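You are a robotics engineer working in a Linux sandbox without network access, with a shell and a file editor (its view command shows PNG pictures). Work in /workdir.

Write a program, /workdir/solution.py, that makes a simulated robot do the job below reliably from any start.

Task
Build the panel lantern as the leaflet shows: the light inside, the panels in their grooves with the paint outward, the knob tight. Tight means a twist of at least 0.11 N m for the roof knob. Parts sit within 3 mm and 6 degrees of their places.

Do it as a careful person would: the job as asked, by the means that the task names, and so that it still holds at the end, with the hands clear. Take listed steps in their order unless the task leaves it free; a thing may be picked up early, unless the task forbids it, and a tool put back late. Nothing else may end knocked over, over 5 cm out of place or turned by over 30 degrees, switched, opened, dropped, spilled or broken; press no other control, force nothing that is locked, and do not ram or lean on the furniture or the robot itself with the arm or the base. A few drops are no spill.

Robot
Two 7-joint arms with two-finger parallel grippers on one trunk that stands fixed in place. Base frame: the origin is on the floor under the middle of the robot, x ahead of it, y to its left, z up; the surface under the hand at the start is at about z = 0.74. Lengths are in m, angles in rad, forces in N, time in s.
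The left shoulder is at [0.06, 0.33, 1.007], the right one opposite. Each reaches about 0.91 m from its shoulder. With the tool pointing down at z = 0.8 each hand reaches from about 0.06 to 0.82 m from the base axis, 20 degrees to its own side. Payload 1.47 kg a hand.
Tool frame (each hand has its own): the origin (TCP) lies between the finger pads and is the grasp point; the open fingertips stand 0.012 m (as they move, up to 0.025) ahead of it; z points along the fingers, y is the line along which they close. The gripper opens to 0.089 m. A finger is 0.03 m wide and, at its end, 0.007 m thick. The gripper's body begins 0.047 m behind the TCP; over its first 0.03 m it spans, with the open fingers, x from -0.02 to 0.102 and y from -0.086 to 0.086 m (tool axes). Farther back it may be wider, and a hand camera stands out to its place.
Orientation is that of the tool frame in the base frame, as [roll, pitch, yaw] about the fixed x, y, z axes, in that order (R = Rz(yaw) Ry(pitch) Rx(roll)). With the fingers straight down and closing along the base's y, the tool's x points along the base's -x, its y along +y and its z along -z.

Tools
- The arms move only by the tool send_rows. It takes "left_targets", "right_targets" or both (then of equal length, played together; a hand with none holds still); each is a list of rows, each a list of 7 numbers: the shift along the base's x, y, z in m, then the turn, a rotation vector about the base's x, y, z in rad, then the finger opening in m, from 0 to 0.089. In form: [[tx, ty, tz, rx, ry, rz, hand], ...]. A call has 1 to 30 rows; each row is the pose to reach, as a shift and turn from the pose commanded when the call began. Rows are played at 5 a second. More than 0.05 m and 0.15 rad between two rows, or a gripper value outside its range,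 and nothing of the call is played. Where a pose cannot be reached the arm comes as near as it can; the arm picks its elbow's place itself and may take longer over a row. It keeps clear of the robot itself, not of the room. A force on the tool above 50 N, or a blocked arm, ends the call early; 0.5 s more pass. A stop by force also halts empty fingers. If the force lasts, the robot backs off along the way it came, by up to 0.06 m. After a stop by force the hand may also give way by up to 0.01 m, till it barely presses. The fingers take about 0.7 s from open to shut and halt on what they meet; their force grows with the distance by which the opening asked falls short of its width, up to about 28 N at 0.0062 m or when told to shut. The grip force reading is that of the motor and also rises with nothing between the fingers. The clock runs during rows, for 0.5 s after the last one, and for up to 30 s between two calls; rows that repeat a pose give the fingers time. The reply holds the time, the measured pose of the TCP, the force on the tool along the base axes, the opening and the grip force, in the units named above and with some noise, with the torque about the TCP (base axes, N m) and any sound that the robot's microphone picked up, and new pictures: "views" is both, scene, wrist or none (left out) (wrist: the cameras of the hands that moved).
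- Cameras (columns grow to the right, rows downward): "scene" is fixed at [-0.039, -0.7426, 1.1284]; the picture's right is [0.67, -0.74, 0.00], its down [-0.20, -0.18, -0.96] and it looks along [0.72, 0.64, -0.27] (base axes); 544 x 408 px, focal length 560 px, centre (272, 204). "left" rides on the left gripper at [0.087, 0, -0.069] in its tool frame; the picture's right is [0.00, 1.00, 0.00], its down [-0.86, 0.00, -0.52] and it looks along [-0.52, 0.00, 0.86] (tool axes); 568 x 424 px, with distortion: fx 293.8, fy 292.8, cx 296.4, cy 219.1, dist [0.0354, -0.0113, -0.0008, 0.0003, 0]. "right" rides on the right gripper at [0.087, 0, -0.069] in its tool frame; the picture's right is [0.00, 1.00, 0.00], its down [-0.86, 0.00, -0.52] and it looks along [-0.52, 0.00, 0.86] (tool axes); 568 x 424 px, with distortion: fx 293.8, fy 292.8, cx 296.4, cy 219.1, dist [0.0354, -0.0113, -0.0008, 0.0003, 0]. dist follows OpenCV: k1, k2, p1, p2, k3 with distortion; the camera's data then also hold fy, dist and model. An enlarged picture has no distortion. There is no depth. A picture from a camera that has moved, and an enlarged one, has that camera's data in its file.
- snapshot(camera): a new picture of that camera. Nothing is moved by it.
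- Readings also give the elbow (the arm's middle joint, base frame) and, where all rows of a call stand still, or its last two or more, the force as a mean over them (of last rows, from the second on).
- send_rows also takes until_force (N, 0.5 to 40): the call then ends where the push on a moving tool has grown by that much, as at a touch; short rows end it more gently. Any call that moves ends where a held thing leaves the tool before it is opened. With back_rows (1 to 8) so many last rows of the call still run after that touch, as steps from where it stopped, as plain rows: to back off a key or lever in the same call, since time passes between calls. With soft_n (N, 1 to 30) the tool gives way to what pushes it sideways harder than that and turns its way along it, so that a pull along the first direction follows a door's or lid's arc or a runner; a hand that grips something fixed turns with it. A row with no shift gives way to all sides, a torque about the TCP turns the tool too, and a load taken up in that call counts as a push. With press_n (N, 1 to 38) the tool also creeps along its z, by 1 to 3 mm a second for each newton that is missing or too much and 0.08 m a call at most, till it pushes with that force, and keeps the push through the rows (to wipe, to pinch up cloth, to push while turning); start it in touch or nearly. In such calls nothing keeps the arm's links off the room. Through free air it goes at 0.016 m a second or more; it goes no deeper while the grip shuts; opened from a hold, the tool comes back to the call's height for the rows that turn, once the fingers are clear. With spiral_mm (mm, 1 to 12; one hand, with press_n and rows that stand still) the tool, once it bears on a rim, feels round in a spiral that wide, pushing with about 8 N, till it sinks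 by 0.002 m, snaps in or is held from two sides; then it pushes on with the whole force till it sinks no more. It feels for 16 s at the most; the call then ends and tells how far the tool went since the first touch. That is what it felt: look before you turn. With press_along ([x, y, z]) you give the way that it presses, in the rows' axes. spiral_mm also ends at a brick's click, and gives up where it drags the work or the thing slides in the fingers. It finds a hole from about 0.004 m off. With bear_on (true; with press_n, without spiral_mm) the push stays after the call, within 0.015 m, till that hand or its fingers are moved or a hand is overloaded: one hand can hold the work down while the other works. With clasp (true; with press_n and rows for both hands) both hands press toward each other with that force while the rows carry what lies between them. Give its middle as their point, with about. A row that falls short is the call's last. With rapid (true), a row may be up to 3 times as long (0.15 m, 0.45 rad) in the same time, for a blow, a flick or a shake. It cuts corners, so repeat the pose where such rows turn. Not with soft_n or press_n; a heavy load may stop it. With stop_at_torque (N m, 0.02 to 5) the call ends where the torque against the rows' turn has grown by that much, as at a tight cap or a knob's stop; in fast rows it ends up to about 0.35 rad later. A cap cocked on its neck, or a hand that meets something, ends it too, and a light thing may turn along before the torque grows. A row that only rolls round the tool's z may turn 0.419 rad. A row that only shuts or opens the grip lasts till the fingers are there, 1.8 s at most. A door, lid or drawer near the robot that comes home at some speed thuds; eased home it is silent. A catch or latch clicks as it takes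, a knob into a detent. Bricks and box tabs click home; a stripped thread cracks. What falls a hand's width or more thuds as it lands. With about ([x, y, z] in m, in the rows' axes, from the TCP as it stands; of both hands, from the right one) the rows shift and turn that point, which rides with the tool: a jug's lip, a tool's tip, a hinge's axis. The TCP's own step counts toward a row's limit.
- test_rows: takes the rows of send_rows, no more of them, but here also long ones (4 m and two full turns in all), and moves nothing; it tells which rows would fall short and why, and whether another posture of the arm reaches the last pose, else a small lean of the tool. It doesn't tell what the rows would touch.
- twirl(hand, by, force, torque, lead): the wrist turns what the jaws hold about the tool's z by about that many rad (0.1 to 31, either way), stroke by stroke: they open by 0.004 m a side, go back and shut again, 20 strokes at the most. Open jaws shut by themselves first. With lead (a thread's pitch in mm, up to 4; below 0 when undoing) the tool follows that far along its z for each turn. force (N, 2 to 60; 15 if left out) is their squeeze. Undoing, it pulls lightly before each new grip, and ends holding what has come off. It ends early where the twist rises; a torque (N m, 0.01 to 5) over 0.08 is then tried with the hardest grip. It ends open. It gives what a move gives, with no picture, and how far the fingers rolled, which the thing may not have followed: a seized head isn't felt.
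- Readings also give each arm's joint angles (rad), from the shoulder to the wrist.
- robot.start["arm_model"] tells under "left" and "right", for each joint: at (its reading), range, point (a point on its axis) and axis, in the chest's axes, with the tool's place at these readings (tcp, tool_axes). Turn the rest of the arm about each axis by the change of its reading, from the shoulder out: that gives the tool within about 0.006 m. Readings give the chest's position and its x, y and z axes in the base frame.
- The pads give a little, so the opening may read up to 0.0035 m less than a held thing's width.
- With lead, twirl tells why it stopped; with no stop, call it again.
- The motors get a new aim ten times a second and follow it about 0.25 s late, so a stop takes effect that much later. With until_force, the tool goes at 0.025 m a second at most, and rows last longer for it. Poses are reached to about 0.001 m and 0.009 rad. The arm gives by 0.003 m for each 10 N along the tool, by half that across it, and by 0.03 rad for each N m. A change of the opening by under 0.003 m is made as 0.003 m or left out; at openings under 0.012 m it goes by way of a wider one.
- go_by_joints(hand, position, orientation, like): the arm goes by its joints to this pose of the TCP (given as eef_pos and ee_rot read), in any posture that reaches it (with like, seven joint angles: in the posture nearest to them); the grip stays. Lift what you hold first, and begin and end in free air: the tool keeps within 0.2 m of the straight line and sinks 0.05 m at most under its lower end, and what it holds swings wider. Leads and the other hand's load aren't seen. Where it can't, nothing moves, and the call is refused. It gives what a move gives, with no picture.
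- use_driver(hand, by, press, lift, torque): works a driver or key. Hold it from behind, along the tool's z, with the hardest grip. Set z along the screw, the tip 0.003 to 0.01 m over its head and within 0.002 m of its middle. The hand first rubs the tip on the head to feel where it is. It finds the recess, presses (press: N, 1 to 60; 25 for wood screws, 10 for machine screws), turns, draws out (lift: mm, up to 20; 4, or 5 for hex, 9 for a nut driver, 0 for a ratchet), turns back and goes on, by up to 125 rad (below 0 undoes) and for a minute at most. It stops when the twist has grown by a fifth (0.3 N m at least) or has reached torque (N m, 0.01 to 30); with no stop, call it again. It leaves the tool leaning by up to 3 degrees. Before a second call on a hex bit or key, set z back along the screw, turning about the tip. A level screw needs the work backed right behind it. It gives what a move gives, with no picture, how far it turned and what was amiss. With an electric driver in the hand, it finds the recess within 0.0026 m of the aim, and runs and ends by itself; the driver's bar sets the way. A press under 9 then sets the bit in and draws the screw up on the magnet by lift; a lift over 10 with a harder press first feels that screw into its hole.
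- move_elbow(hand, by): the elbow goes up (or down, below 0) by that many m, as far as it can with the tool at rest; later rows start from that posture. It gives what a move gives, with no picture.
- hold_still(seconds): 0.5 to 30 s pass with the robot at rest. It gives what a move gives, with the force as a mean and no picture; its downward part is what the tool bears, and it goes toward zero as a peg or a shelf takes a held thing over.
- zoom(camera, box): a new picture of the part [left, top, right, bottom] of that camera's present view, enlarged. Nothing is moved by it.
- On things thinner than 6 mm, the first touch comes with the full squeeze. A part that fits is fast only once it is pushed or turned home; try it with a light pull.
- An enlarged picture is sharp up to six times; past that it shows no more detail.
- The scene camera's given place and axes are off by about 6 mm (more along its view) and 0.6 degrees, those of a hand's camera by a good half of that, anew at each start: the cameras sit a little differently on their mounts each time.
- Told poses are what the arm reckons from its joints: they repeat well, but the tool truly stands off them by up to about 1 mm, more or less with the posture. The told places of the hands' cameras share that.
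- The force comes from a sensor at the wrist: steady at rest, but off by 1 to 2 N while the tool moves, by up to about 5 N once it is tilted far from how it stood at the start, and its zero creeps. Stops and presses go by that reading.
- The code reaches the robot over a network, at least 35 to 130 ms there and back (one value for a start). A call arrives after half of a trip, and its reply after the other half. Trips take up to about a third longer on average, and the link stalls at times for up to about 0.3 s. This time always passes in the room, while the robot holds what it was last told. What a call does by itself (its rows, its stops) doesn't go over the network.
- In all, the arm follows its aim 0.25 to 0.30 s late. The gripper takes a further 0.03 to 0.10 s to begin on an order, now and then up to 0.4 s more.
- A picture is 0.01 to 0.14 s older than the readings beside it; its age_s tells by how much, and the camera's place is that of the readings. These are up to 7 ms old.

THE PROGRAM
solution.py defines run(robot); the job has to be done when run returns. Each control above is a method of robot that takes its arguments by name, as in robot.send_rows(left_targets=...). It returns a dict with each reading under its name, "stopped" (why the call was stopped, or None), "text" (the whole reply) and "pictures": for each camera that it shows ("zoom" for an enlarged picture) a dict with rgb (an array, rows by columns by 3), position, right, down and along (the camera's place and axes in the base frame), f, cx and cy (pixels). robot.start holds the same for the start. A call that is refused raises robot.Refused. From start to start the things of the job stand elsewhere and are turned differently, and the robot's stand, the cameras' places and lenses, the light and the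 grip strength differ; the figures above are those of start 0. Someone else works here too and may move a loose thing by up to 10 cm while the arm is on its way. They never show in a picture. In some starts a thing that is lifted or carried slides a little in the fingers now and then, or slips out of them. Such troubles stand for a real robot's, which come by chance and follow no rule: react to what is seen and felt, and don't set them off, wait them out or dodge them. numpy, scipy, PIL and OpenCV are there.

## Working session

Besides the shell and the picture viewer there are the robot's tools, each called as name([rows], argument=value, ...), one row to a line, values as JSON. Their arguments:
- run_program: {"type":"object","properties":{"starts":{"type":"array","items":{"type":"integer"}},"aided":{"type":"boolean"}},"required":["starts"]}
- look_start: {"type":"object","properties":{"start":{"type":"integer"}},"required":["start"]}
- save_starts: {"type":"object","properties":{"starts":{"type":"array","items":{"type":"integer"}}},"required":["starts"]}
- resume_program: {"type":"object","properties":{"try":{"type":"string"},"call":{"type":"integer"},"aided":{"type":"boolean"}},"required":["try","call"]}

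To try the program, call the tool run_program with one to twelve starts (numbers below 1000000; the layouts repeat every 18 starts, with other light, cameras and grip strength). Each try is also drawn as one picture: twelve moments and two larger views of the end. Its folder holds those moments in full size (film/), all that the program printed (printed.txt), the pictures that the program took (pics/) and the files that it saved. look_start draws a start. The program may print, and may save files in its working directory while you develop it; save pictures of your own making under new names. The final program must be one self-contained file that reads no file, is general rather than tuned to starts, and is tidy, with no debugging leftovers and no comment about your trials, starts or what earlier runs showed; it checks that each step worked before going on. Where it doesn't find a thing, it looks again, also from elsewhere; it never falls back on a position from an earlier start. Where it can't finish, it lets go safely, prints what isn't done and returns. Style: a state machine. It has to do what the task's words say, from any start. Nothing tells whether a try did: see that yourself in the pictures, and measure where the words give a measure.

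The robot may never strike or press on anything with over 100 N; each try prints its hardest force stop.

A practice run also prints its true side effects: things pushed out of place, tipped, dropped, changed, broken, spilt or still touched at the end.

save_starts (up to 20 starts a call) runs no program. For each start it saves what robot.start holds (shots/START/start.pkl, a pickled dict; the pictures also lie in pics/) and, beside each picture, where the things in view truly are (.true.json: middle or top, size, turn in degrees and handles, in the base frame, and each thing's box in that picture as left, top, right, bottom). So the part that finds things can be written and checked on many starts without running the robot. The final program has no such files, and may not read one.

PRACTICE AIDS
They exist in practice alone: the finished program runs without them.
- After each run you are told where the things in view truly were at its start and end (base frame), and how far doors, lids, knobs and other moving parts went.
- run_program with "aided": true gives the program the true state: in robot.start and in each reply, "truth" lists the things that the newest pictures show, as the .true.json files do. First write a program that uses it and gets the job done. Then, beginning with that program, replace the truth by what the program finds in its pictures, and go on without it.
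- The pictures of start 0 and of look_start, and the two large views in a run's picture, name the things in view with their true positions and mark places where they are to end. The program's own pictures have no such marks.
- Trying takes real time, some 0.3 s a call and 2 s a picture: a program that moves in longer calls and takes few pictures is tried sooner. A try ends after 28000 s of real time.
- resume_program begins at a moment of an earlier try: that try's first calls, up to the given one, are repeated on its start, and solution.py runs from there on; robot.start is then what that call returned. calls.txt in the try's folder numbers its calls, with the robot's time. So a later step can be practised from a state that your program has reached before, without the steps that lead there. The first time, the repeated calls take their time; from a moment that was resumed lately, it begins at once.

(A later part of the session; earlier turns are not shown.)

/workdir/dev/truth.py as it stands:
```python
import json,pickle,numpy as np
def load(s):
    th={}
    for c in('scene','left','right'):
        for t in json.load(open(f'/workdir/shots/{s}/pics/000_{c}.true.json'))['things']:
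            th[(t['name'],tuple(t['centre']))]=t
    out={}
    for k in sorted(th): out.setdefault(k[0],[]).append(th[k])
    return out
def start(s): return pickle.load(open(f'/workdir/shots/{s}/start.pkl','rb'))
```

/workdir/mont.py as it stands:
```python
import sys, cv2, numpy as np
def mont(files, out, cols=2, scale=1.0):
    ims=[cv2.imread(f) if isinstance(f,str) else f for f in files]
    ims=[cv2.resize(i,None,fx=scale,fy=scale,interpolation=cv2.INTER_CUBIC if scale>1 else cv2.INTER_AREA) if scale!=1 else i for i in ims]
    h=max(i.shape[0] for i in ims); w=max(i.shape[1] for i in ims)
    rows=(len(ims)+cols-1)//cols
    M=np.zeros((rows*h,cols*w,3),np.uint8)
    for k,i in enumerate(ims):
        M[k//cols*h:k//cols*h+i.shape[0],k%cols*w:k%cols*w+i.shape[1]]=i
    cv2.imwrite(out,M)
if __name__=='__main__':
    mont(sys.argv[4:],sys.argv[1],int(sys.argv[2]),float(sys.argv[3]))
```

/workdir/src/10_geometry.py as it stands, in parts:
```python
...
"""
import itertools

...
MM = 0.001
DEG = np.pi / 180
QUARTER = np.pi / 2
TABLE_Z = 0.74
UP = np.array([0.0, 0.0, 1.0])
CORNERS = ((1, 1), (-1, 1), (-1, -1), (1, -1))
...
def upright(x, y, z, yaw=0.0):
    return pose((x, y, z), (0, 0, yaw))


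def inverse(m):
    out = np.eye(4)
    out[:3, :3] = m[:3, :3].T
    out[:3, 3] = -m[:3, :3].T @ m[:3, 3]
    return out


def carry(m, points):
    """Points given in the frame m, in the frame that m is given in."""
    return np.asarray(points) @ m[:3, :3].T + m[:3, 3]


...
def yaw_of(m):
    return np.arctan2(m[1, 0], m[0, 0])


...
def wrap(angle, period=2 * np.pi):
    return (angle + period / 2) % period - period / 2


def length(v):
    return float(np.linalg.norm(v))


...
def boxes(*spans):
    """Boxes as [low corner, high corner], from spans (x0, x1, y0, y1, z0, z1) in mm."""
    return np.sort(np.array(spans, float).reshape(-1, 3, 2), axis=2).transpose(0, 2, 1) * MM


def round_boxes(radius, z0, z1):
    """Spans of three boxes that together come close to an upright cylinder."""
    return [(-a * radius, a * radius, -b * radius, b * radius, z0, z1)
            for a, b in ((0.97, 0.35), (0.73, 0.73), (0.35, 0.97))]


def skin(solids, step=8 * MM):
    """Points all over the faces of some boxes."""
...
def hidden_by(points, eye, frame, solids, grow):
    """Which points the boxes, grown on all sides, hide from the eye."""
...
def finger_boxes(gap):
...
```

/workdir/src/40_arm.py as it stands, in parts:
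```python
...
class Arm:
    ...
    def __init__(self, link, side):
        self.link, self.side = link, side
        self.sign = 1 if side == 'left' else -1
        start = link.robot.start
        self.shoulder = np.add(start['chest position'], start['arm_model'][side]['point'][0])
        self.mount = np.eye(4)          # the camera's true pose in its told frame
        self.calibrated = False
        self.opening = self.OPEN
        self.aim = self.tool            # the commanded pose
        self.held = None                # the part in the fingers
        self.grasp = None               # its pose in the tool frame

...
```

View /workdir/pics/a.png

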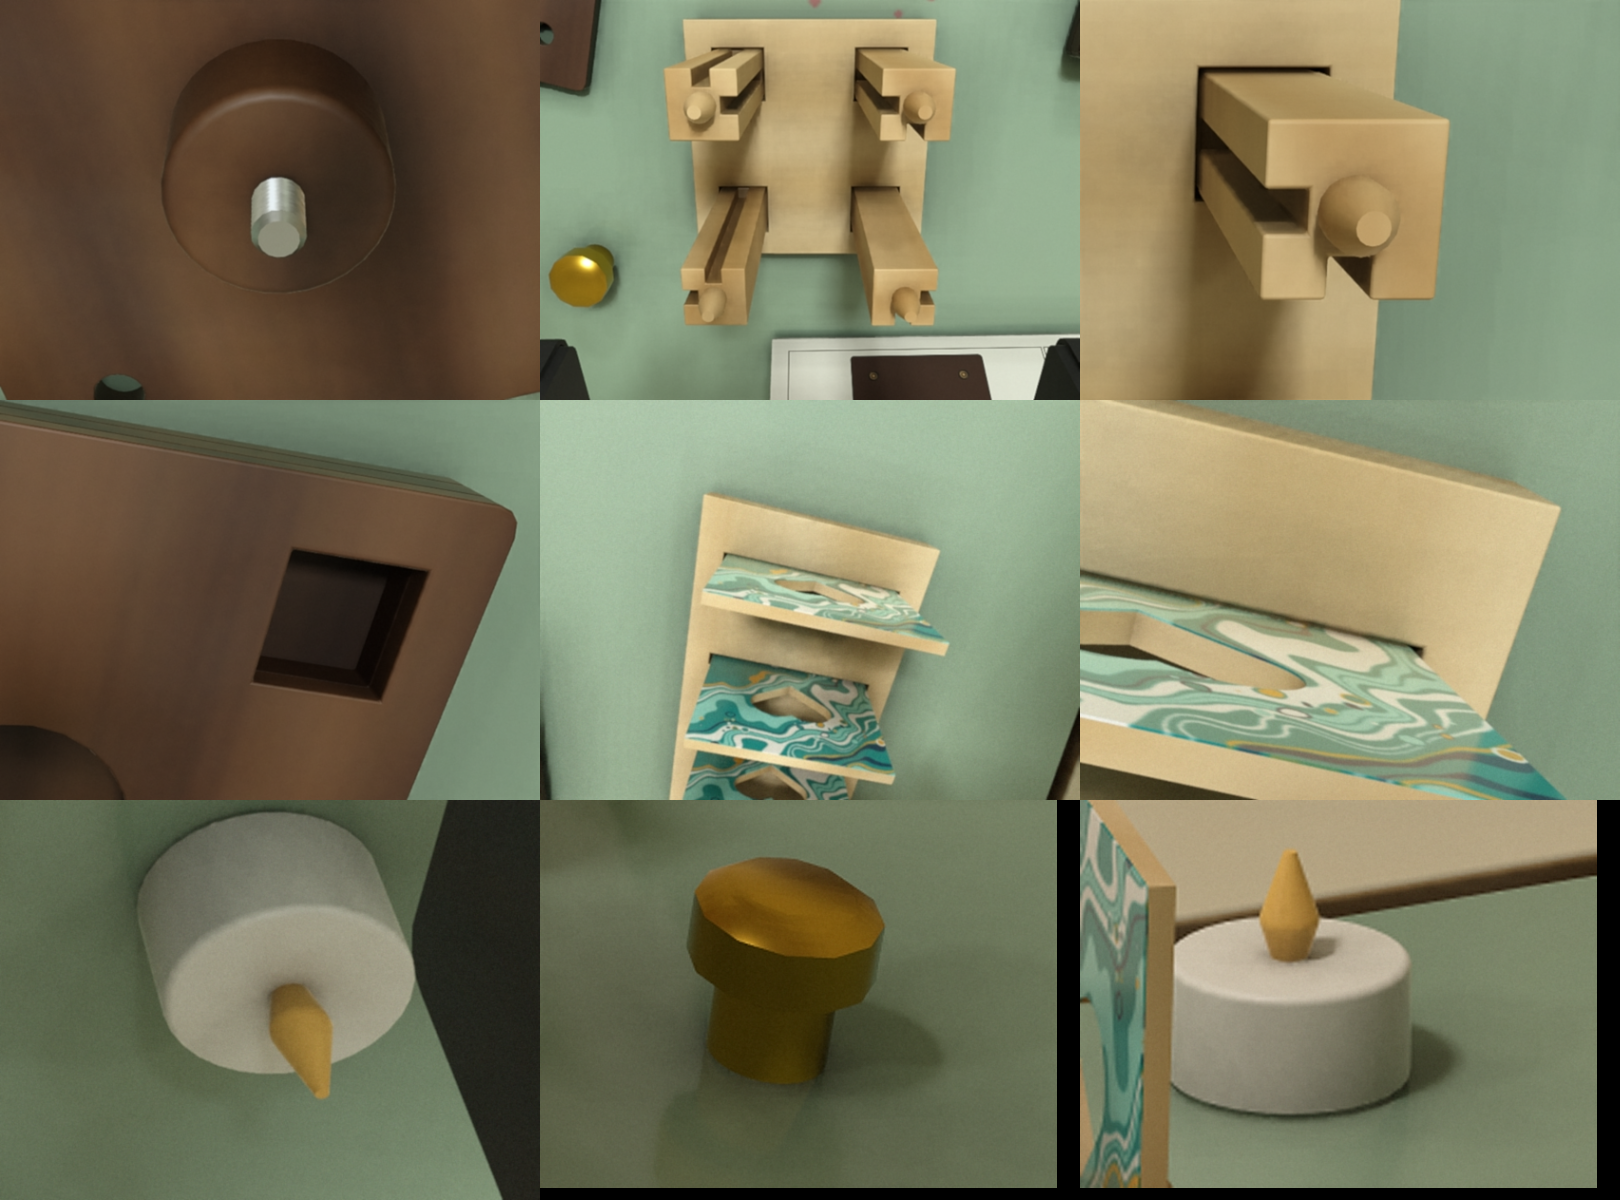

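```bash
cd /workdir && cat > src/20_shapes.py <<'EOF'

# ---------------------------------------------------------------- shapes (in mm, the origin under the middle)
# An edge sample is [point, direction, normal of one face, normal of the other face].

def straight_edge(a, b, one, other, step=5.0, trim=1.0):
    a, b = np.array(a, float), np.array(b, float)
    along = (b - a) / length(b - a)
    room = length(b - a) - 2 * trim
    count = max(1, round(room / step))
    return [(a + along * (trim + room * (k + 0.5) / count), along, one, other) for k in range(count)]


def rim(corners, z, facing=1, **spacing):
    """The edges round a level face; its corners go counter-clockwise (clockwise for a hole)."""
    out = []
    for (ax, ay), (bx, by) in zip(corners, corners[1:] + corners[:1]):
        outward = np.array([by - ay, ax - bx, 0]) / np.hypot(bx - ax, by - ay)
        out += straight_edge((ax, ay, z), (bx, by, z), facing * UP, outward, **spacing)
    return out


def rectangle(half_x, half_y, x=0, y=0):
    return [(x + a * half_x, y + b * half_y) for a, b in CORNERS]


def ring(radius, z, facing=1, count=32, x=0, y=0):
    """A round edge; the radius of a hole is below 0."""
    out = []
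    for angle in np.arange(count) * 2 * np.pi / count:
        outward = np.array([np.cos(angle), np.sin(angle), 0])
        out.append(((x, y, z) + radius * outward, np.cross(UP, outward), facing * UP, outward))
    return out


def risers(half_x, half_y, height, **spacing):
    return [sample for a, b in CORNERS for sample in straight_edge(
        (a * half_x, b * half_y, 0), (a * half_x, b * half_y, height), (a, 0, 0), (0, b, 0), **spacing)]


def slab(half_x, half_y, height):
    corners = rectangle(half_x, half_y)
    return rim(corners, height, step=7, trim=4) + rim(corners, 0, -1, step=10, trim=4)


def dots(colour, outline, z):
    """Colour probes on an outline's corners and between them."""
    corners = np.array(outline, float)
    between = [a + (b - a) * t for a, b in zip(corners, np.roll(corners, -1, 0))
               for t in np.linspace(0, 1, max(1, round(length(b - a) / 20)), endpoint=False)]
    return [(colour, x, y, z) for x, y in between]


def circle(radius, count=10):
    return [(radius * np.cos(a), radius * np.sin(a)) for a in np.arange(count) * 2 * np.pi / count]


class Shape:
    def __init__(self, name, spans, edges=(), probes=(), period=0.0, drums=()):
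        self.name = name
        self.period = period            # the turn that leaves it alike; 0 for a round thing
        self.solids = boxes(*spans)
        self.skin = skin(self.solids)
        self.height = self.solids[:, 1, 2].max()
        self.radius = np.hypot(*self.skin[:, :2].T).max()
        self.edges = np.array(edges, float).reshape(-1, 4, 3) * np.array([MM, 1, 1, 1])[:, None]
        self.drums = np.array(drums, float).reshape(-1, 3) * MM     # radius, from z, to z
        self.probes = [(colour, np.array(point) * MM) for colour, *point in probes]


SOCKETS = [(43 * a, 43 * b) for a, b in CORNERS]
GROOVED = [(9.9, 9.9), (2.6, 9.9), (2.6, 5), (-2.6, 5), (-2.6, 9.9), (-9.9, 9.9), (-9.9, -9.9), (9.9, -9.9),
           (9.9, -2.6), (5, -2.6), (5, 2.6), (9.9, 2.6)]
GROOVE_LIPS = [sample for s in (1, -1) for sample in
               straight_edge((10, 2.5 * s, 14), (10, 2.5 * s, 104), (1, 0, 0), (1, 0, 0), step=12)
               + straight_edge((2.5 * s, 10, 14), (2.5 * s, 10, 104), (0, 1, 0), (0, 1, 0), step=12)]

BASE = Shape(
    'base', [(-64, 64, -64, 64, 0, 22)],
    slab(64, 64, 22) + ring(-19.8, 22, count=20)
    + [sample for x, y in SOCKETS for sample in rim(rectangle(10.5, 10.5, x, y)[::-1], 22, step=4)],
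    dots('brown', rectangle(59, 59), 22) + dots('brown', circle(28), 22) + dots('table', rectangle(72, 72), 11),
    QUARTER)
ROOF = Shape(
    'roof', [(-64, 64, -64, 64, 0, 8)] + round_boxes(16, 8, 28) + [(-4, 4, -4, 4, 28, 40)],
    slab(64, 64, 8) + [sample for x, y in SOCKETS for sample in ring(-4.8, 8, count=12, x=x, y=y)]
    + ring(15.8, 28, count=16),
    dots('brown', rectangle(59, 59), 8) + dots('brown', circle(28), 8) + dots('table', rectangle(71, 71), 4),
    QUARTER, [(4, 29, 38)])
POST_BLOCK = Shape(
    'post block', [(-52, 52, -52, 52, 0, 24)], slab(52, 52, 24),
    dots('wood', rectangle(47, 47), 24) + dots('wood', circle(20), 24) + dots('table', rectangle(60, 60), 12), QUARTER)
PANEL_BLOCK = Shape(
    'panel block', [(-50, 50, -90, 90, 0, 22)], slab(50, 90, 22),
    dots('wood', rectangle(45, 85), 22) + dots('table', rectangle(58, 98), 11), np.pi)
POST = Shape(           # the grooves face +x and +y
    'post', [(-10, 10, -10, 10, 0, 104), (-4, 4, -4, 4, 104, 116)],
    rim(GROOVED, 104, step=1.6, trim=0.7) + rim(rectangle(10, 10), 0, -1, step=1.5)
    + risers(10, 10, 104, step=6) + GROOVE_LIPS,
    [('wood', x, y, z) for x, y in rectangle(7, 7) for z in (30, 65, 104)], 2 * np.pi)
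PANEL = Shape(          # the paint faces -y
    'panel', [(-37.5, 37.5, -2, 2, 0, 88)],
    rim(rectangle(37.5, 2), 88, step=2.5, trim=0.7) + rim(rectangle(37.5, 2), 0, -1, step=2.5, trim=0.7)
    + risers(37.5, 2, 88, step=4),
    dots('wood', [(-35, 0), (35, 0)], 88), 2 * np.pi)
LIGHT = Shape(
    'light', round_boxes(19, 0, 18) + [(-4.5, 4.5, -4.5, 4.5, 18, 37)],
    ring(18.7, 17.7) + ring(19, 0, -1),
    dots('white', circle(14), 18) + [('flame', 0, 0, 26)] * 4 + dots('table', circle(28), 9),
    drums=[(19, 2, 16)])
KNOB = Shape(
    'knob', round_boxes(9, 0, 15) + round_boxes(13.8, 15, 27),
    ring(13.8, 25.5) + ring(13.8, 15, -1) + ring(9, 0, -1, count=16),
    dots('gold', circle(9), 26) + dots('table', circle(22), 18),
    drums=[(13.8, 16, 25), (9, 1, 13)])
LEAFLET = Shape(        # it leans back toward +x
    'leaflet', [(0.45 * z, 200, -212, 212, z, z + 27) for z in range(0, 270, 27)],
    probes=[probe for y in range(-204, 205, 24) for probe in (('white', 3, y, 6), ('table', -9, y, 0))]
    + [probe for s in (1, -1) for z in (5, 12, 19, 26) for probe in
       (('white', 0.47 * z, 205 * s, z), ('table', 0.47 * z, 218 * s, z))], period=2 * np.pi)

POST_HOLES = [upright(30 * MM * a, 30 * MM * b, 8 * MM) for a, b in CORNERS]
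PANEL_SLOTS = [upright(0, y * MM, 8 * MM) for y in (-67.5, -22.5, 22.5, 67.5)]
LIGHT_SEAT = upright(0, 0, 16 * MM)
POST_SEATS = [upright(x * MM, y * MM, 8 * MM, np.pi + k * QUARTER) for k, (x, y) in enumerate(SOCKETS)]
PANEL_SEATS = [upright(0, 0, 0, k * QUARTER) @ upright(0, 43 * MM, 22 * MM, np.pi) for k in range(4)]
ROOF_SEAT = upright(0, 0, 112 * MM)
KNOB_SEAT = upright(0, 0, 140 * MM)


class Thing:
    """A thing that lies on the table or rides with a carrier: a block, the base or a hand."""

    def __init__(self, shape, place, carrier=None):
        self.shape, self.carrier, self.local = shape, carrier, place

    @property
    def pose(self):
        return self.carrier.pose @ self.local if self.carrier else self.local

    @pose.setter
    def pose(self, m):
        self.local = inverse(self.carrier.pose) @ m if self.carrier else m

    def ride_with(self, carrier):
        m = self.pose
        self.carrier = carrier
        self.pose = m
EOF
cat > src/30_vision.py <<'EOF'

# ---------------------------------------------------------------- pictures

def camera_pose(picture):
    m = pose(picture['position'])
    m[:3, :3] = Rotation.from_matrix(np.array([picture[k] for k in ('right', 'down', 'along')]).T).as_matrix()
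    return m


def ramp(value, zero, one):
    return np.clip((value - zero) / (one - zero), 0, 1)


def log_colours(rgb):
    """Per pixel: redness, blueness and brightness, as logarithms."""
    r, g, b = np.moveaxis(np.log(cv2.GaussianBlur(rgb, (0, 0), 0.8) + 3), 2, 0)
    return np.dstack([r - g, b - g, g])


class Shot:
    """A picture of a hand's camera, free of distortion."""

    def __init__(self, picture, arm):
        self.arm, self.tool, self.gap = arm, arm.pose, arm.gap
        self.told = camera_pose(picture)
        self.focal = picture['f']
        self.centre = np.array([picture['cx'], picture['cy']]) - 0.5
        rgb = picture['rgb']
        if 'dist' in picture:
            lens, pinhole = (np.array([[self.focal, 0, self.centre[0]], [0, fy, self.centre[1]], [0, 0, 1]])
                             for fy in (picture['fy'], self.focal))
            rgb = cv2.undistort(rgb, lens, np.array(picture['dist']), None, pinhole)
        self.rgb = rgb.astype(np.float32)
        self.size = np.array(rgb.shape[1::-1])

    @property
    def eye(self):
        return self.told @ self.arm.mount

    def project(self, points):
        local = carry(inverse(self.eye), points)
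        return local[..., :2] / np.maximum(local[..., 2:], 1e-4) * self.focal + self.centre

    def inside(self, pixels, margin=2):
        return ((pixels > margin) & (pixels < self.size - 1 - margin)).all(-1)

    def sees(self, points, things, grow=1.2 * MM):
        """Which points lie in the picture, with neither the fingers nor the things before them."""
        eye = self.eye[:3, 3]
        seen = self.inside(self.project(points), 8) & ~hidden_by(points, eye, self.tool, finger_boxes(self.gap), MM)
        for thing in things:
            seen &= ~hidden_by(points, eye, thing.pose, thing.shape.solids, grow)
        return seen

    @staticmethod
    def sample(image, pixels, how=cv2.INTER_LINEAR):
        return cv2.remap(image, pixels.astype(np.float32), None, how, borderMode=cv2.BORDER_REPLICATE)

    def table_colour(self):
        """The commonest colour where the table is."""
        pixels = self.project(grid(np.arange(0.5, 0.76, 0.005), np.arange(-0.45, 0.28, 0.005), TABLE_Z))
        colours = self.sample(log_colours(self.rgb), pixels)[self.inside(pixels)]
        return np.median(colours[colours[:, 0] <= np.median(colours[:, 0])], axis=0)

    @functools.cached_property
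    def colours(self):
        """How well each pixel agrees with each named colour, from 0 to 1."""
        red, blue, bright = np.moveaxis(log_colours(self.rgb) - self.arm.table_colour.astype(np.float32), 2, 0)
        warm, lit = ramp(red, 0.1, 0.18), ramp(bright, -1.15, -0.8)
        return {'table': ramp(red, 0.16, 0.1) * ramp(red, -0.16, -0.1) * ramp(bright, -1.7, -1.3),
                'wood': warm * lit * ramp(blue, -0.1, -0.18) * ramp(blue, -1.1, -0.85),
                'brown': ramp(red, 0.15, 0.3) * ramp(bright, -0.4, -0.7) * ramp(blue, -0.8, -0.55),
                'white': ramp(red, 0.07, 0.12) * lit * ramp(blue, -0.12, -0.03),
                'gold': warm * ramp(blue, -0.5, -0.8),
                'flame': warm * ramp(blue, -0.1, -0.3),
                'paint': ramp(red, -0.1, -0.22)}

    def edge_planes(self, points, directions, reach):
        """Finds edges near the points: the planes through them and the eye, in the camera's frame."""
        pixels = self.project(points)
        along = self.project(points + directions * 1e-4) - pixels
        along /= np.maximum(np.linalg.norm(along, axis=1, keepdims=True), 1e-9)
        across = along[:, ::-1] * (1, -1)
        pixel_size = carry(inverse(self.eye), points)[:, 2] / self.focal
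        width = np.clip(reach / pixel_size, 2, 40)[:, None]
        offsets = np.arange(-np.ceil(width.max()) - 4, np.ceil(width.max()) + 4.1, 0.5)
        line = pixels[:, None] + offsets[:, None] * across[:, None]
        profile = sum(self.sample(self.rgb, line + k * along[:, None], cv2.INTER_CUBIC) for k in range(-2, 3)) / 5
        slope = 2 * np.linalg.norm(gaussian_filter1d(profile, 2, axis=1, order=1), axis=2)
        peaks = (slope >= np.roll(slope, 1, 1)) & (slope > np.roll(slope, -1, 1)) & (np.abs(offsets) <= width)
        merit = peaks * (slope > 2) * np.sqrt(slope) * np.exp(-0.7 * (offsets / width) ** 2)
        best, rows = np.clip(merit.argmax(1), 1, len(offsets) - 2), np.arange(len(points))
        before, at, after = (slope[rows, best + k] for k in (-1, 0, 1))
        shift = offsets[best] + 0.25 * np.clip((before - after) / np.minimum(before - 2 * at + after, -1e-6), -1, 1)
        rays = (pixels + shift[:, None] * across - self.centre) / self.focal
        normals = np.column_stack([across, -(across * rays).sum(1)])
        return normals / np.linalg.norm(normals, axis=1, keepdims=True), merit.max(1) > 0, pixel_size


def grid(xs, ys, z):
    x, y = np.meshgrid(xs, ys, indexing='ij')
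    return np.dstack([x, y, np.full_like(x, z)])


def visible_edges(shot, shape, m, things):
    """Points and directions, in the shape's frame, of the edges that the shot shows."""
    eye = carry(inverse(m), shot.eye[:3, 3])
    sight = eye - shape.edges[:, 0]
    sight /= np.linalg.norm(sight, axis=1, keepdims=True)
    facing = (shape.edges[:, 2:] * sight[:, None]).sum(2)
    grazed = (facing.min(1) > 0) & (facing.min(1) < 0.07)
    end_on = np.abs((shape.edges[:, 1] * sight).sum(1)) > 0.995
    edges = list(shape.edges[(facing.max(1) > 0.07) & ~grazed & ~end_on, :2])
    for radius, low, high in shape.drums:
        if np.hypot(*eye[:2]) > 2 * radius:
            for side in (1, -1):
                angle = np.arctan2(eye[1], eye[0]) + side * np.arccos(radius / np.hypot(*eye[:2]))
                edges += [((radius * np.cos(angle), radius * np.sin(angle), z), UP) for z in np.linspace(low, high, 5)]
    points, directions = np.array(edges).reshape(-1, 2, 3).transpose(1, 0, 2)
    seen = shot.sees(carry(m, points), things) & ~hidden_by(points, eye, np.eye(4), shape.solids, -1.2 * MM)
    return points[seen], directions[seen]


Fit = collections.namedtuple('Fit', 'pose share count')


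def freedom(x, y, z, roll, pitch, yaw):
    """How far a thing may be from a guess along and about its own axes, from mm and degrees."""
    return np.array([x * MM, y * MM, z * MM, roll * DEG, pitch * DEG, yaw * DEG])


ON_TABLE = freedom(10, 10, 1, 0, 0, 10)


def fit(shots, shape, guess, slack=ON_TABLE, things=(), reach=3 * MM, pivot=(0, 0, 0), mount_slack=None):
    """Moves a shape until its edges lie on those of the pictures; with mount_slack the camera's mount too."""
    slack = np.concatenate([slack, np.zeros(6) if mount_slack is None else mount_slack])
    arm, mount, about = shots[0].arm, shots[0].arm.mount, pose(pivot)
    change, m = np.zeros(12), guess
    reaches = [reach] + list(np.geomspace(reach, 0.5 * MM, 2 + int(np.log2(max(reach / MM, 1)) * 1.5))) + [0.5 * MM]
    for reach in reaches:
        found, count = [], 0
        for shot in shots:
            points, directions = visible_edges(shot, shape, m, things)
            count += len(points)
            if len(points):
                planes, ok, pixel = shot.edge_planes(carry(m, points), directions @ m[:3, :3].T, reach)
                found.append((shot, points[ok], planes[ok], pixel[ok]))
        if sum(len(points) for _, points, _, _ in found) < 6:
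            return Fit(guess, 0.0, count)
        pixel = np.concatenate([f[3] for f in found])
        scale = np.maximum(0.3 * reach, 0.4 * pixel)
        for _ in range(5):
            misses, slopes = [], []
            for shot, points, planes, _ in found:
                to_camera = inverse(shot.eye) @ m
                seen, own = carry(to_camera, points), planes @ to_camera[:3, :3]
                misses.append((planes * seen).sum(1))
                slopes.append(np.hstack([own, np.cross(points - pivot, own), -planes, -np.cross(seen, planes)]))
            misses, slopes = np.concatenate(misses), np.concatenate(slopes) * slack
            weights = 1 / (4 * scale ** 2 + 4 * misses ** 2)
            change -= np.linalg.solve(slopes.T * weights @ slopes + np.eye(12), slopes.T * weights @ misses + change)
            step = change * slack
            m = guess @ about @ pose(step[:3], step[3:6]) @ inverse(about)
            if mount_slack is not None:
                arm.mount = mount @ pose(step[6:9], step[9:])
    return Fit(m, float((np.abs(misses) < np.maximum(0.35 * MM, 0.9 * pixel)).sum() / count), count)


def search(shots, shape, low, high, yaws=None, most=4, z=TABLE_Z, step=3 * MM):
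    """Upright poses between two corners where the colours suit the shape, the best first, with their scores."""
    if yaws is None:
        yaws = np.arange(0, shape.period, 4 * DEG) if shape.period else [0.0]
    pad = int(max(np.hypot(*point[:2]) for _, point in shape.probes) / step) + 2
    xs, ys = (a + step * np.arange(-pad, round((b - a) / step) + 1 + pad) for a, b in zip(low, high))
    maps = {}
    for colour, level in {(colour, point[2]) for colour, point in shape.probes}:
        total = weight = 0
        for shot in shots:
            pixels = shot.project(grid(xs, ys, z + level))
            seen = shot.inside(pixels)
            total, weight = total + shot.sample(shot.colours[colour], pixels) * seen, weight + seen
        maps[colour, level] = ((total + 0.003) / (weight + 0.01)).astype(np.float32)
    scores = np.zeros((len(yaws), len(xs) - 2 * pad, len(ys) - 2 * pad), np.float32)
    for score, yaw in zip(scores, yaws):
        sums, counts, turn = [0, 0], [0, 0], upright(0, 0, 0, yaw)
        for colour, point in shape.probes:
            i, j = pad + np.round(carry(turn, point)[:2] / step).astype(int)
            around = colour == 'table'
            sums[around] = sums[around] + maps[colour, point[2]][i:i + score.shape[0], j:j + score.shape[1]]
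            counts[around] += 1
        score[:] = sums[0] / counts[0] * (0.4 + 0.6 * sums[1] / counts[1] if counts[1] else 1)
    scores = gaussian_filter1d(gaussian_filter1d(scores, 0.7, axis=1), 0.7, axis=2)
    out, apart = [], int(0.5 * shape.radius / step) + 1
    for _ in range(most):
        k, i, j = np.unravel_index(scores.argmax(), scores.shape)
        out.append((upright(xs[i + pad], ys[j + pad], z, yaws[k]), float(scores[k, i, j])))
        scores[:, max(i - apart, 0):i + apart + 1, max(j - apart, 0):j + apart + 1] = 0
    return out
EOF
sed -i 's/^import itertools$/import collections\nimport functools\nimport itertools/' src/10_geometry.py
cat > dev/off.py <<'EOF'
import sys,pickle,glob,time,numpy as np,cv2
sys.path[:0]=['/workdir','/workdir/dev']
from mont import mont
def load(*nums):
    g={}
    src=''.join(open(f).read() for f in sorted(glob.glob('/workdir/src/*.py')) if not nums or int(f.split('/')[-1][:2]) in nums)
    open('/tmp/sol_off.py','w').write(src)
    exec(compile(src,'/tmp/sol_off.py','exec'),g); return g
class FakeArm:
    def __init__(s,tool,gap=0.089): s.pose=tool; s.gap=gap; s.mount=np.eye(4); s.table_colour=None
NAMES={'base':'lantern base','roof':'lantern roof','post block':'post block','panel block':'slotted block','light':'battery tea light','knob':'roof knob','post':'grooved post','panel':'poured panel'}
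def draw(g,shot,items,k=2,things=()):
    im=cv2.resize(shot.rgb[...,::-1].astype(np.uint8),None,fx=k,fy=k,interpolation=cv2.INTER_CUBIC)
    for shape,m in items:
        if len(shape.edges): pts=g['visible_edges'](shot,shape,m,things)[0]
        else: pts=np.array([p for c,p in shape.probes])
        for p in shot.project(g['carry'](m,pts)): cv2.circle(im,tuple(np.round(((p+.5)*k-.5)*16).astype(int).tolist()),18,(0,0,255),-1,cv2.LINE_AA,4)
    return im
EOF
cat > dev/t1.py <<'EOF'
from off import *
import truth
g=load(10,20,30); globals().update(g)
ims=[]
for s in (0,4,8,9,12,13,14,16):
    L=pickle.load(open(f'/workdir/runs/008_start{s}/log.pkl','rb')); T=truth.load(s)
    shots=[]
    for side,pic,tool,_ in L:
        a=FakeArm(tool); sh=Shot(pic,a); a.table_colour=sh.table_colour(); shots.append(sh)
    print('start',s,[np.round(x.arm.table_colour,2) for x in shots])
    for shape in (BASE,ROOF,POST_BLOCK,PANEL_BLOCK,LIGHT,KNOB,LEAFLET):
        t0=time.time()
        c=search(shots,shape,(0.42,-0.58),(0.9,0.34),yaws=np.arange(-20,21,2)*DEG if shape is LEAFLET else None,most=3)
        tr=T.get(NAMES.get(shape.name),[dict(centre=[0,0,0],yaw=0)])[0]
        o=''
        for m,sc in c:
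            fs=[fit([sh],shape,m,reach=6*MM) for sh in shots] if len(shape.edges) else []
            o+=' | %.2f d(%4.0f,%4.0f,%3.0f) %s'%(sc,*((m[:2,3]-tr['centre'][:2])*1000),np.degrees(wrap(yaw_of(m)-np.radians(tr['yaw']),shape.period or 1e-6)),' '.join('%.2f'%f.share for f in fs))
        print('  %-11s'%shape.name,o,'%.1fs'%(time.time()-t0))
    if s in(0,9):
        for sh in shots:
            c=sh.colours
            col=sum(c[n][...,None]*np.array(v) for n,v in dict(table=(0,90,0),wood=(0,160,200),brown=(0,0,160),white=(255,255,255),gold=(255,0,255),paint=(255,100,0)).items())
            ims+=[sh.rgb[...,::-1].astype(np.uint8),np.clip(col,0,255).astype(np.uint8)]
mont(ims,'/workdir/pics/a.png',4,0.7)
EOF
cd dev && python3 t1.py
```

```text
start 0 [array([-0.12, -0.2 ,  5.13], dtype=float32), array([-0.11, -0.21,  5.01], dtype=float32)]
  base         | 0.87 d(   1,  -4,  0) 0.98 0.98 | 0.76 d( -53,-346, 30) 0.00 0.33 | 0.48 d( -50,  -1,  0) 0.31 0.28 0.7s
  roof         | 0.89 d(  -3,   1, -2) 0.00 0.78 | 0.79 d(  51, 349,-26) 0.47 0.36 | 0.48 d(  51, 298,-28) 0.21 0.26 0.4s
  post block   | 0.75 d(   1,   0,  0) 0.69 0.89 | 0.48 d( -41,  -6,  0) 0.71 0.42 | 0.45 d(  43,   3, -4) 0.53 0.55 0.3s
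  panel block  | 0.46 d( 103,-310, 81) 0.45 0.38 | 0.40 d( 160,-343, -3) 0.50 0.54 | 0.40 d(  46,-358, -3) 0.44 0.43 0.6s
  light        | 0.92 d(   1,  -2, -0) 0.85 0.00 | 0.51 d( 205, -50, -0) 0.38 0.00 | 0.49 d( 202,-443, -0) 0.44 0.47 0.2s
  knob         | 0.71 d(  -0,  -5, -0) 0.76 0.60 | 0.36 d(   3,   7, -0) 0.46 0.34 | 0.34 d(  12,  -5, -0) 0.31 0.36 0.3s
  leaflet      | 0.95 d( 807,  -4,  0)  | 0.64 d( 810, 146,  0)  | 0.52 d( 807,-154,  0)  0.7s
start 4 [array([-0.13, -0.17,  5.07], dtype=float32), array([-0.08, -0.2 ,  5.11], dtype=float32)]
  base         | 0.85 d(   1,   5,  0) 0.98 0.94 | 0.79 d(-113,-223,-16) 0.46 0.58 | 0.46 d(-272, 290,-30) 0.28 0.20 0.5s
  roof         | 0.88 d(   2,   8,  1) 0.68 0.85 | 0.77 d( 116, 245, 17) 0.44 0.53 | 0.52 d( 134, 194, 17) 0.22 0.25 0.5s
  post block   | 0.71 d( 738,-319,  4) 0.70 0.81 | 0.54 d( 669, 143,-14) 0.62 0.53 | 0.49 d( 741,-361,  4) 0.00 0.39 0.3s
  panel block  | 0.53 d(  67,-457,  7) 0.00 0.42 | 0.37 d(  28,-400,-65) 0.18 0.26 | 0.37 d( 127,-466, 15) 0.00 0.50 0.5s
  light        | 0.78 d(   4,   2, -0) 0.83 0.93 | 0.37 d( 307, 311, -0) 0.14 0.00 | 0.37 d( 202, 311, -0) 0.21 0.00 0.1s
  knob         | 0.76 d(   2,   4,  0) 0.83 0.86 | 0.36 d(   8,  16,  0) 0.48 0.33 | 0.36 d(  14,   4,  0) 0.42 0.55 0.2s
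  leaflet      | 0.61 d( 849,-115,  0)  | 0.44 d( 843, 101,  2)  | 0.43 d( 852,-268,  2)  0.3s
start 8 [array([-0.12, -0.13,  4.96], dtype=float32), array([-0.11, -0.18,  5.  ], dtype=float32)]
  base         | 0.81 d(-109,-297, 35) 0.00 0.30 | 0.76 d(   2,  -3, -1) 0.42 0.93 | 0.45 d( -22,  48, -1) 0.21 0.28 0.3s
  roof         | 0.93 d(   7,  -3, -1) 0.00 0.94 | 0.83 d( 118, 297,-37) 0.47 0.48 | 0.46 d(  58, -33, -1) 0.00 0.26 0.2s
  post block   | 0.70 d(   4,  -6,  4) 0.48 0.83 | 0.51 d(-107, 417,-30) 0.71 0.47 | 0.47 d( -38,  -9,  0) 0.30 0.35 0.2s
  panel block  | 0.50 d( 112,-409, 32) 0.43 0.49 | 0.47 d(   1, -10, -8) 0.49 0.53 | 0.43 d(  49,-412, 32) 0.27 0.31 0.3s
  light        | 0.62 d(   1,   2, -0) 0.84 0.86 | 0.48 d( 301,  26, -0) 0.44 0.39 | 0.47 d( 301,   5, -0) 0.28 0.22 0.2s
  knob         | 0.86 d(   6,  -4,  0) 0.00 0.92 | 0.65 d(  -6,   2,  0) 0.00 0.37 | 0.43 d(   6,   8,  0) 0.00 0.36 0.1s
  leaflet      | 0.79 d( 792, -28,  0)  | 0.57 d( 792, 143,  0)  | 0.48 d( 792, 293,  0)  0.4s
start 9 [array([-0.13, -0.17,  4.92], dtype=float32), array([-0.11, -0.18,  4.95], dtype=float32)]
  base         | 0.79 d(   4,   1,  0) 0.95 0.92 | 0.72 d(-134,-293, -8) 0.45 0.32 | 0.46 d(  10, -50, -4) 0.15 0.21 0.3s
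  roof         | 0.79 d(   3,   0,  1) 0.85 0.87 | 0.77 d( 144, 294,  9) 0.37 0.42 | 0.47 d( 195, 309, 13) 0.20 0.19 0.3s
  post block   | 0.70 d( 651,-253,  8) 0.76 0.77 | 0.47 d( 693,-247, 12) 0.42 0.47 | 0.44 d( 639,-211, 16) 0.56 0.50 0.2s
  panel block  | 0.46 d( 687,-250,-84) 0.38 0.34 | 0.46 d( 639, 164,-64) 0.92 0.91 | 0.38 d( 696, 188,-68) 0.58 0.66 0.3s
  light        | 0.85 d(   1,  -2,  0) 0.81 0.00 | 0.51 d( 334,-422,  0) 0.42 0.29 | 0.50 d( 337, -35,  0) 0.42 0.00 0.1s
  knob         | 0.92 d(   3,  -1, -0) 0.00 0.84 | 0.42 d(   6, -13, -0) 0.00 0.54 | 0.40 d(   3,  11, -0) 0.00 0.37 0.1s
  leaflet      | 0.90 d( 810,  41, -2)  | 0.62 d( 816, 191, -2)  | 0.52 d( 807,-109, -2)  0.4s
start 12 [array([-0.09, -0.23,  4.87], dtype=float32), array([-0.09, -0.22,  5.05], dtype=float32)]
  base         | 0.83 d(   0,  -5,  0) 0.99 0.88 | 0.82 d( -90,-344,-42) 0.00 0.27 | 0.47 d(-225,-236,-30) 0.00 0.15 0.3s
  roof         | 0.93 d(   2,  -2, -1) 0.00 0.84 | 0.78 d(  95, 346, 41) 0.46 0.47 | 0.50 d( -49,  28,  3) 0.00 0.28 0.2s
  post block   | 0.68 d( 750,-226, -2) 0.94 0.86 | 0.49 d( 639, 113,-26) 0.48 0.86 | 0.49 d( 708,-226, -2) 0.45 0.47 0.2s
  panel block  | 0.53 d( 106,-335, 25) 0.87 0.65 | 0.45 d(  43,-332, 25) 0.45 0.33 | 0.40 d(  -5, -11,  1) 0.81 0.66 0.4s
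  light        | 0.80 d(   1,  -2, -0) 0.83 0.89 | 0.46 d( 307, 142, -0) 0.54 0.34 | 0.42 d( 307, 127, -0) 0.38 0.40 0.2s
  knob         | 0.80 d(   4,  -3, -0) 0.00 0.86 | 0.60 d(  -8,   3, -0) 0.00 0.38 | 0.41 d(   4,   9, -0) 0.00 0.27 0.1s
  leaflet      | 0.67 d( 840, -31,  4)  | 0.60 d( 828, 119,  4)  | 0.51 d( 825, 269,  2)  0.3s
start 13 [array([-0.07, -0.21,  5.09], dtype=float32), array([-0.1 , -0.2 ,  5.21], dtype=float32)]
  base         | 0.76 d(  42,-253, 28) 0.00 0.41 | 0.68 d(   0,   2, -2) 0.92 0.98 | 0.47 d(-144, 422, 10) 0.20 0.25 0.3s
  roof         | 0.91 d(  -1,   7,  1) 0.00 0.78 | 0.71 d( -43, 268,-29) 0.33 0.47 | 0.48 d(  50,  13,  1) 0.00 0.36 0.2s
  post block   | 0.66 d(  -5,  -2,-11) 0.67 0.44 | 0.46 d( -11,  40,-39) 0.34 0.38 | 0.42 d(-110, 346,-39) 0.38 0.53 0.2s
  panel block  | 0.47 d(  97,-329, 38) 0.57 0.42 | 0.37 d(  25,-335, 26) 0.34 0.33 | 0.36 d( -14,  -8,  2) 0.55 0.67 0.3s
  light        | 0.90 d(  -2,   8, -0) 0.84 0.00 | 0.52 d( 214,-340, -0) 0.22 0.41 | 0.52 d( 214, -97, -0) 0.54 0.48 0.1s
  knob         | 0.94 d(  -1,   2, -0) 0.00 0.83 | 0.42 d(  -1,  14, -0) 0.00 0.36 | 0.37 d( -13,   5, -0) 0.00 0.53 0.1s
  leaflet      | 0.86 d( 819, -61,  0)  | 0.63 d( 819, 107,  0)  | 0.50 d( 819,-223,  0)  0.4s
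start 14 [array([-0.14, -0.18,  5.  ], dtype=float32), array([-0.12, -0.21,  4.95], dtype=float32)]
  base         | 0.52 d(  -4,   2,  1) 0.98 0.97 | 0.51 d( -13,-163,  5) 0.36 0.40 | 0.33 d(  47,   2, 11) 0.22 0.26 0.3s
  roof         | 0.61 d(  -4,   2, -1) 0.75 0.59 | 0.49 d(  11, 176, -3) 0.51 0.44 | 0.35 d(  -1,  62, -1) 0.23 0.26 0.3s
  post block   | 0.56 d(   2,  -2, -2) 0.74 0.49 | 0.56 d(-103, 304, -6) 0.74 0.61 | 0.54 d( -31, 283, -6) 0.86 0.67 0.2s
  panel block  | 0.60 d(   1,  -1, -2) 0.92 0.57 | 0.41 d( -56,  17, -2) 0.55 0.45 | 0.39 d(  76,-325,-78) 0.32 0.32 0.3s
  light        | 0.64 d(  -3,   2,  0) 0.87 0.53 | 0.50 d( 126, 155,  0) 0.44 0.33 | 0.48 d( 117,-229,  0) 0.54 0.40 0.2s
  knob         | 0.89 d(   6,   2,  0) 0.00 0.85 | 0.64 d(  -6,   5,  0) 0.00 0.85 | 0.39 d(   6,  14,  0) 0.00 0.34 0.1s
  leaflet      | 0.84 d( 801, -46, -2)  | 0.54 d( 810, 191, -2)  | 0.48 d( 798,-196, -2)  0.3s
start 16 [array([-0.08, -0.21,  5.11], dtype=float32), array([-0.08, -0.23,  4.98], dtype=float32)]
  base         | 0.81 d( 146,-443, 42) 0.00 0.38 | 0.73 d(   2,  -2,  0) 0.94 1.00 | 0.43 d( 149,-392,  0) 0.00 0.20 0.3s
  roof         | 0.94 d(   0,  -1,  0) 0.00 0.87 | 0.68 d(-150, 449,-40) 0.52 0.39 | 0.45 d(   0,  50,-42) 0.00 0.20 0.2s
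  post block   | 0.61 d(   6,   3, -1) 0.78 0.71 | 0.42 d(   3,  45,  5) 0.38 0.39 | 0.42 d(  -3, 354, -1) 0.56 0.58 0.2s
  panel block  | 0.43 d(   2,   3, -1) 0.94 0.88 | 0.39 d( -64,-348, -9) 0.33 0.43 | 0.38 d(  17,-348, -1) 0.34 0.35 0.3s
  light        | 0.74 d(  -2,   2, -0) 0.89 0.89 | 0.54 d( 310,-340, -0) 0.44 0.36 | 0.51 d( 298,-205, -0) 0.25 0.30 0.2s
  knob         | 0.93 d(  -2,   0,  0) 0.00 0.89 | 0.39 d(  10,   0,  0) 0.00 0.49 | 0.39 d(  -2,  12,  0) 0.00 0.51 0.1s
  leaflet      | 0.92 d( 786,  38,  2)  | 0.62 d( 780, 188,  2)  | 0.56 d( 792,-112,  2)  0.3s
```

View /workdir/pics/a.png

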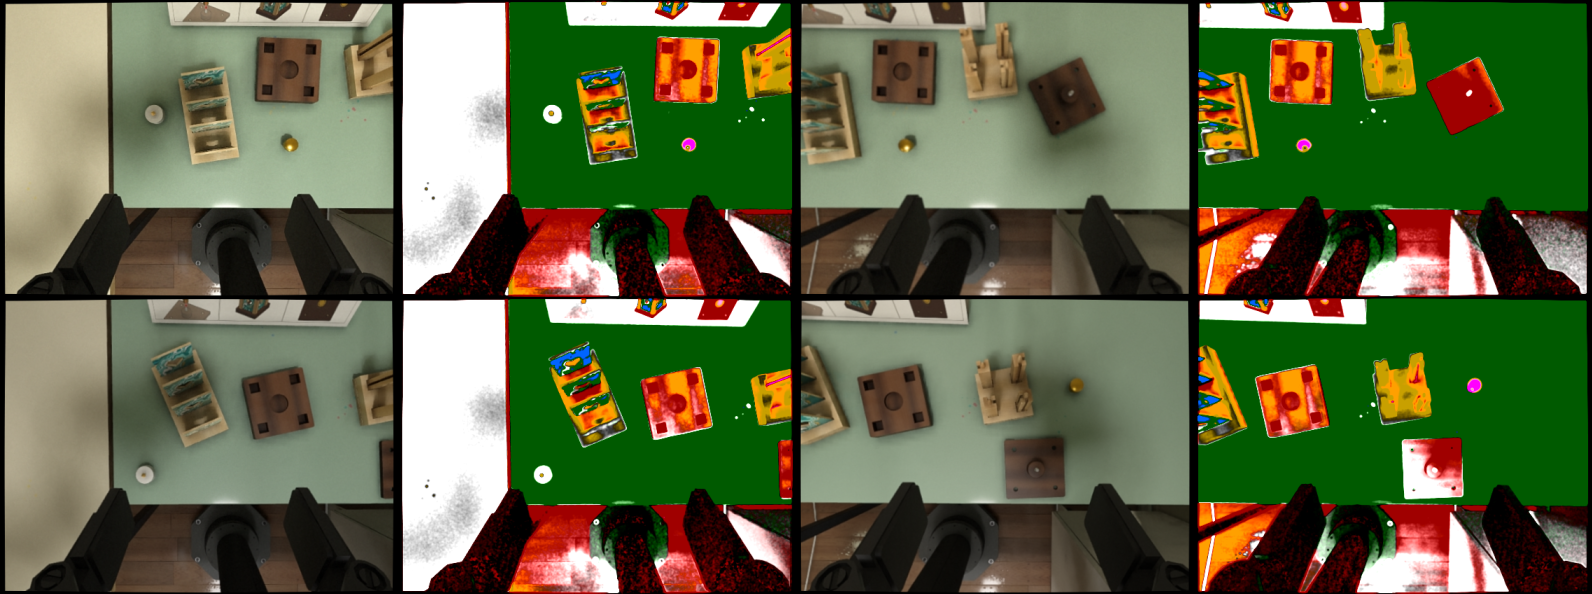

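```bash
cd /workdir/dev && cat > t2.py <<'EOF'
from off import *
import truth,collections
g=load(10,20,30); globals().update(g)
st=collections.defaultdict(list)
for s in (0,4,8,9,12,13,14,16):
    L=pickle.load(open(f'/workdir/runs/008_start{s}/log.pkl','rb'))
    for side,pic,tool,T in L:
        a=FakeArm(tool); sh=Shot(pic,a); a.table_colour=sh.table_colour(); lc=log_colours(sh.rgb)-a.table_colour
        for shape in (BASE,ROOF,POST_BLOCK,PANEL_BLOCK,LIGHT,KNOB):
            for t in T:
                if t['name']!=NAMES[shape.name]: continue
                f=fit([sh],shape,upright(*t['centre'][:2],TABLE_Z,np.radians(t['yaw'])),reach=6*MM)
                if f.share<0.7 or f.count<15: continue
                for c,p in shape.probes:
                    px=sh.project(carry(f.pose,p))
                    if sh.inside(px,5): st[shape.name,c].append(sh.sample(lc,px[None,None])[0,0])
for k,v in st.items():
    v=np.array(v); v=np.column_stack([v,v[:,0]+v[:,1]])
    print('%-22s'%(k,),len(v),' '.join(n+str(np.round(np.percentile(v[:,i],[2,10,50,90,98]),2)).replace('  ',' ') for i,n in enumerate(('R','B','L','R+B'))))
EOF
python3 t2.py
```

```text
('base', 'brown')      507 R[0.31 0.38 0.46 0.5 0.52] B[-0.23 -0.21 -0.14 -0.05 0.03] L[-1.07 -0.98 -0.73 -0.57 -0.45] R+B[0.24 0.27 0.32 0.36 0.39]
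('base', 'table')      416 R[-0.02 -0.01 0.  0.08 0.19] B[-0.09 -0.03 0.  0.03 0.04] L[-0.68 -0.45 -0.18 -0.01 0.07] R+B[-0.06 -0.02 0.01 0.07 0.15]
('panel block', 'wood') 331 R[-0.26 0.12 0.25 0.29 0.33] B[-0.34 -0.26 -0.13 -0.07 0.04] L[-0.71 -0.53 -0.06 0.1  0.15] R+B[-0.22 -0.03 0.12 0.14 0.15]
('panel block', 'table') 446 R[-0.34 -0.01 0.01 0.14 0.25] B[-0.24 -0.15 -0.03 0.02 0.06] L[-0.88 -0.73 -0.26 -0.02 0.07] R+B[-0.28 -0.11 -0.01 0.03 0.12]
('light', 'white')     115 R[0.12 0.12 0.14 0.16 0.17] B[0.02 0.04 0.12 0.14 0.15] L[-0.15 -0.1  0.36 0.41 0.45] R+B[0.18 0.2 0.26 0.27 0.27]
('light', 'flame')     44 R[0.29 0.3 0.32 0.34 0.35] B[-0.48 -0.48 -0.39 -0.32 -0.29] L[-0.35 -0.32 -0.1 -0.04 0.1 ] R+B[-0.15 -0.13 -0.06 -0.  0.01]
('light', 'table')     117 R[-0.03 -0.01 -0.  0.01 0.01] B[-0.16 -0.1  0.01 0.02 0.03] L[-0.82 -0.58 -0.05 0.05 0.1 ] R+B[-0.16 -0.12 0.01 0.03 0.04]
('knob', 'gold')       90 R[0.21 0.33 0.41 0.44 0.46] B[-1.51 -1.44 -1.33 -0.83 -0.38] L[-0.72 -0.58 -0.47 -0.01 0.26] R+B[-1.08 -1.  -0.92 -0.51 -0.16]
('knob', 'table')      90 R[-0.02 -0.01 0.  0.01 0.03] B[-0.17 -0.13 -0.02 0.02 0.03] L[-0.83 -0.68 -0.18 0.04 0.07] R+B[-0.18 -0.14 -0.02 0.02 0.04]
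('roof', 'brown')      221 R[0.29 0.38 0.45 0.5 0.52] B[-0.26 -0.22 -0.16 -0.05 0.06] L[-1.63 -1.49 -1.11 -0.74 -0.51] R+B[0.21 0.24 0.3 0.36 0.38]
('roof', 'table')      189 R[-0.02 -0.01 -0.  0.01 0.03] B[-0.15 -0.13 -0.01 0.02 0.04] L[-0.81 -0.66 -0.2 -0.  0.06] R+B[-0.17 -0.13 -0.01 0.02 0.05]
('post block', 'wood') 346 R[0.26 0.27 0.31 0.38 0.42] B[-0.46 -0.39 -0.2 -0.12 -0.11] L[-0.96 -0.66 -0.19 0.04 0.12] R+B[-0.07 -0.  0.11 0.15 0.16]
('post block', 'table') 273 R[-0.01 0.  0.02 0.34 0.41] B[-0.45 -0.26 -0.06 0.  0.01] L[-0.94 -0.69 -0.29 -0.05 0.01] R+B[-0.12 -0.08 -0.01 0.05 0.12]
```

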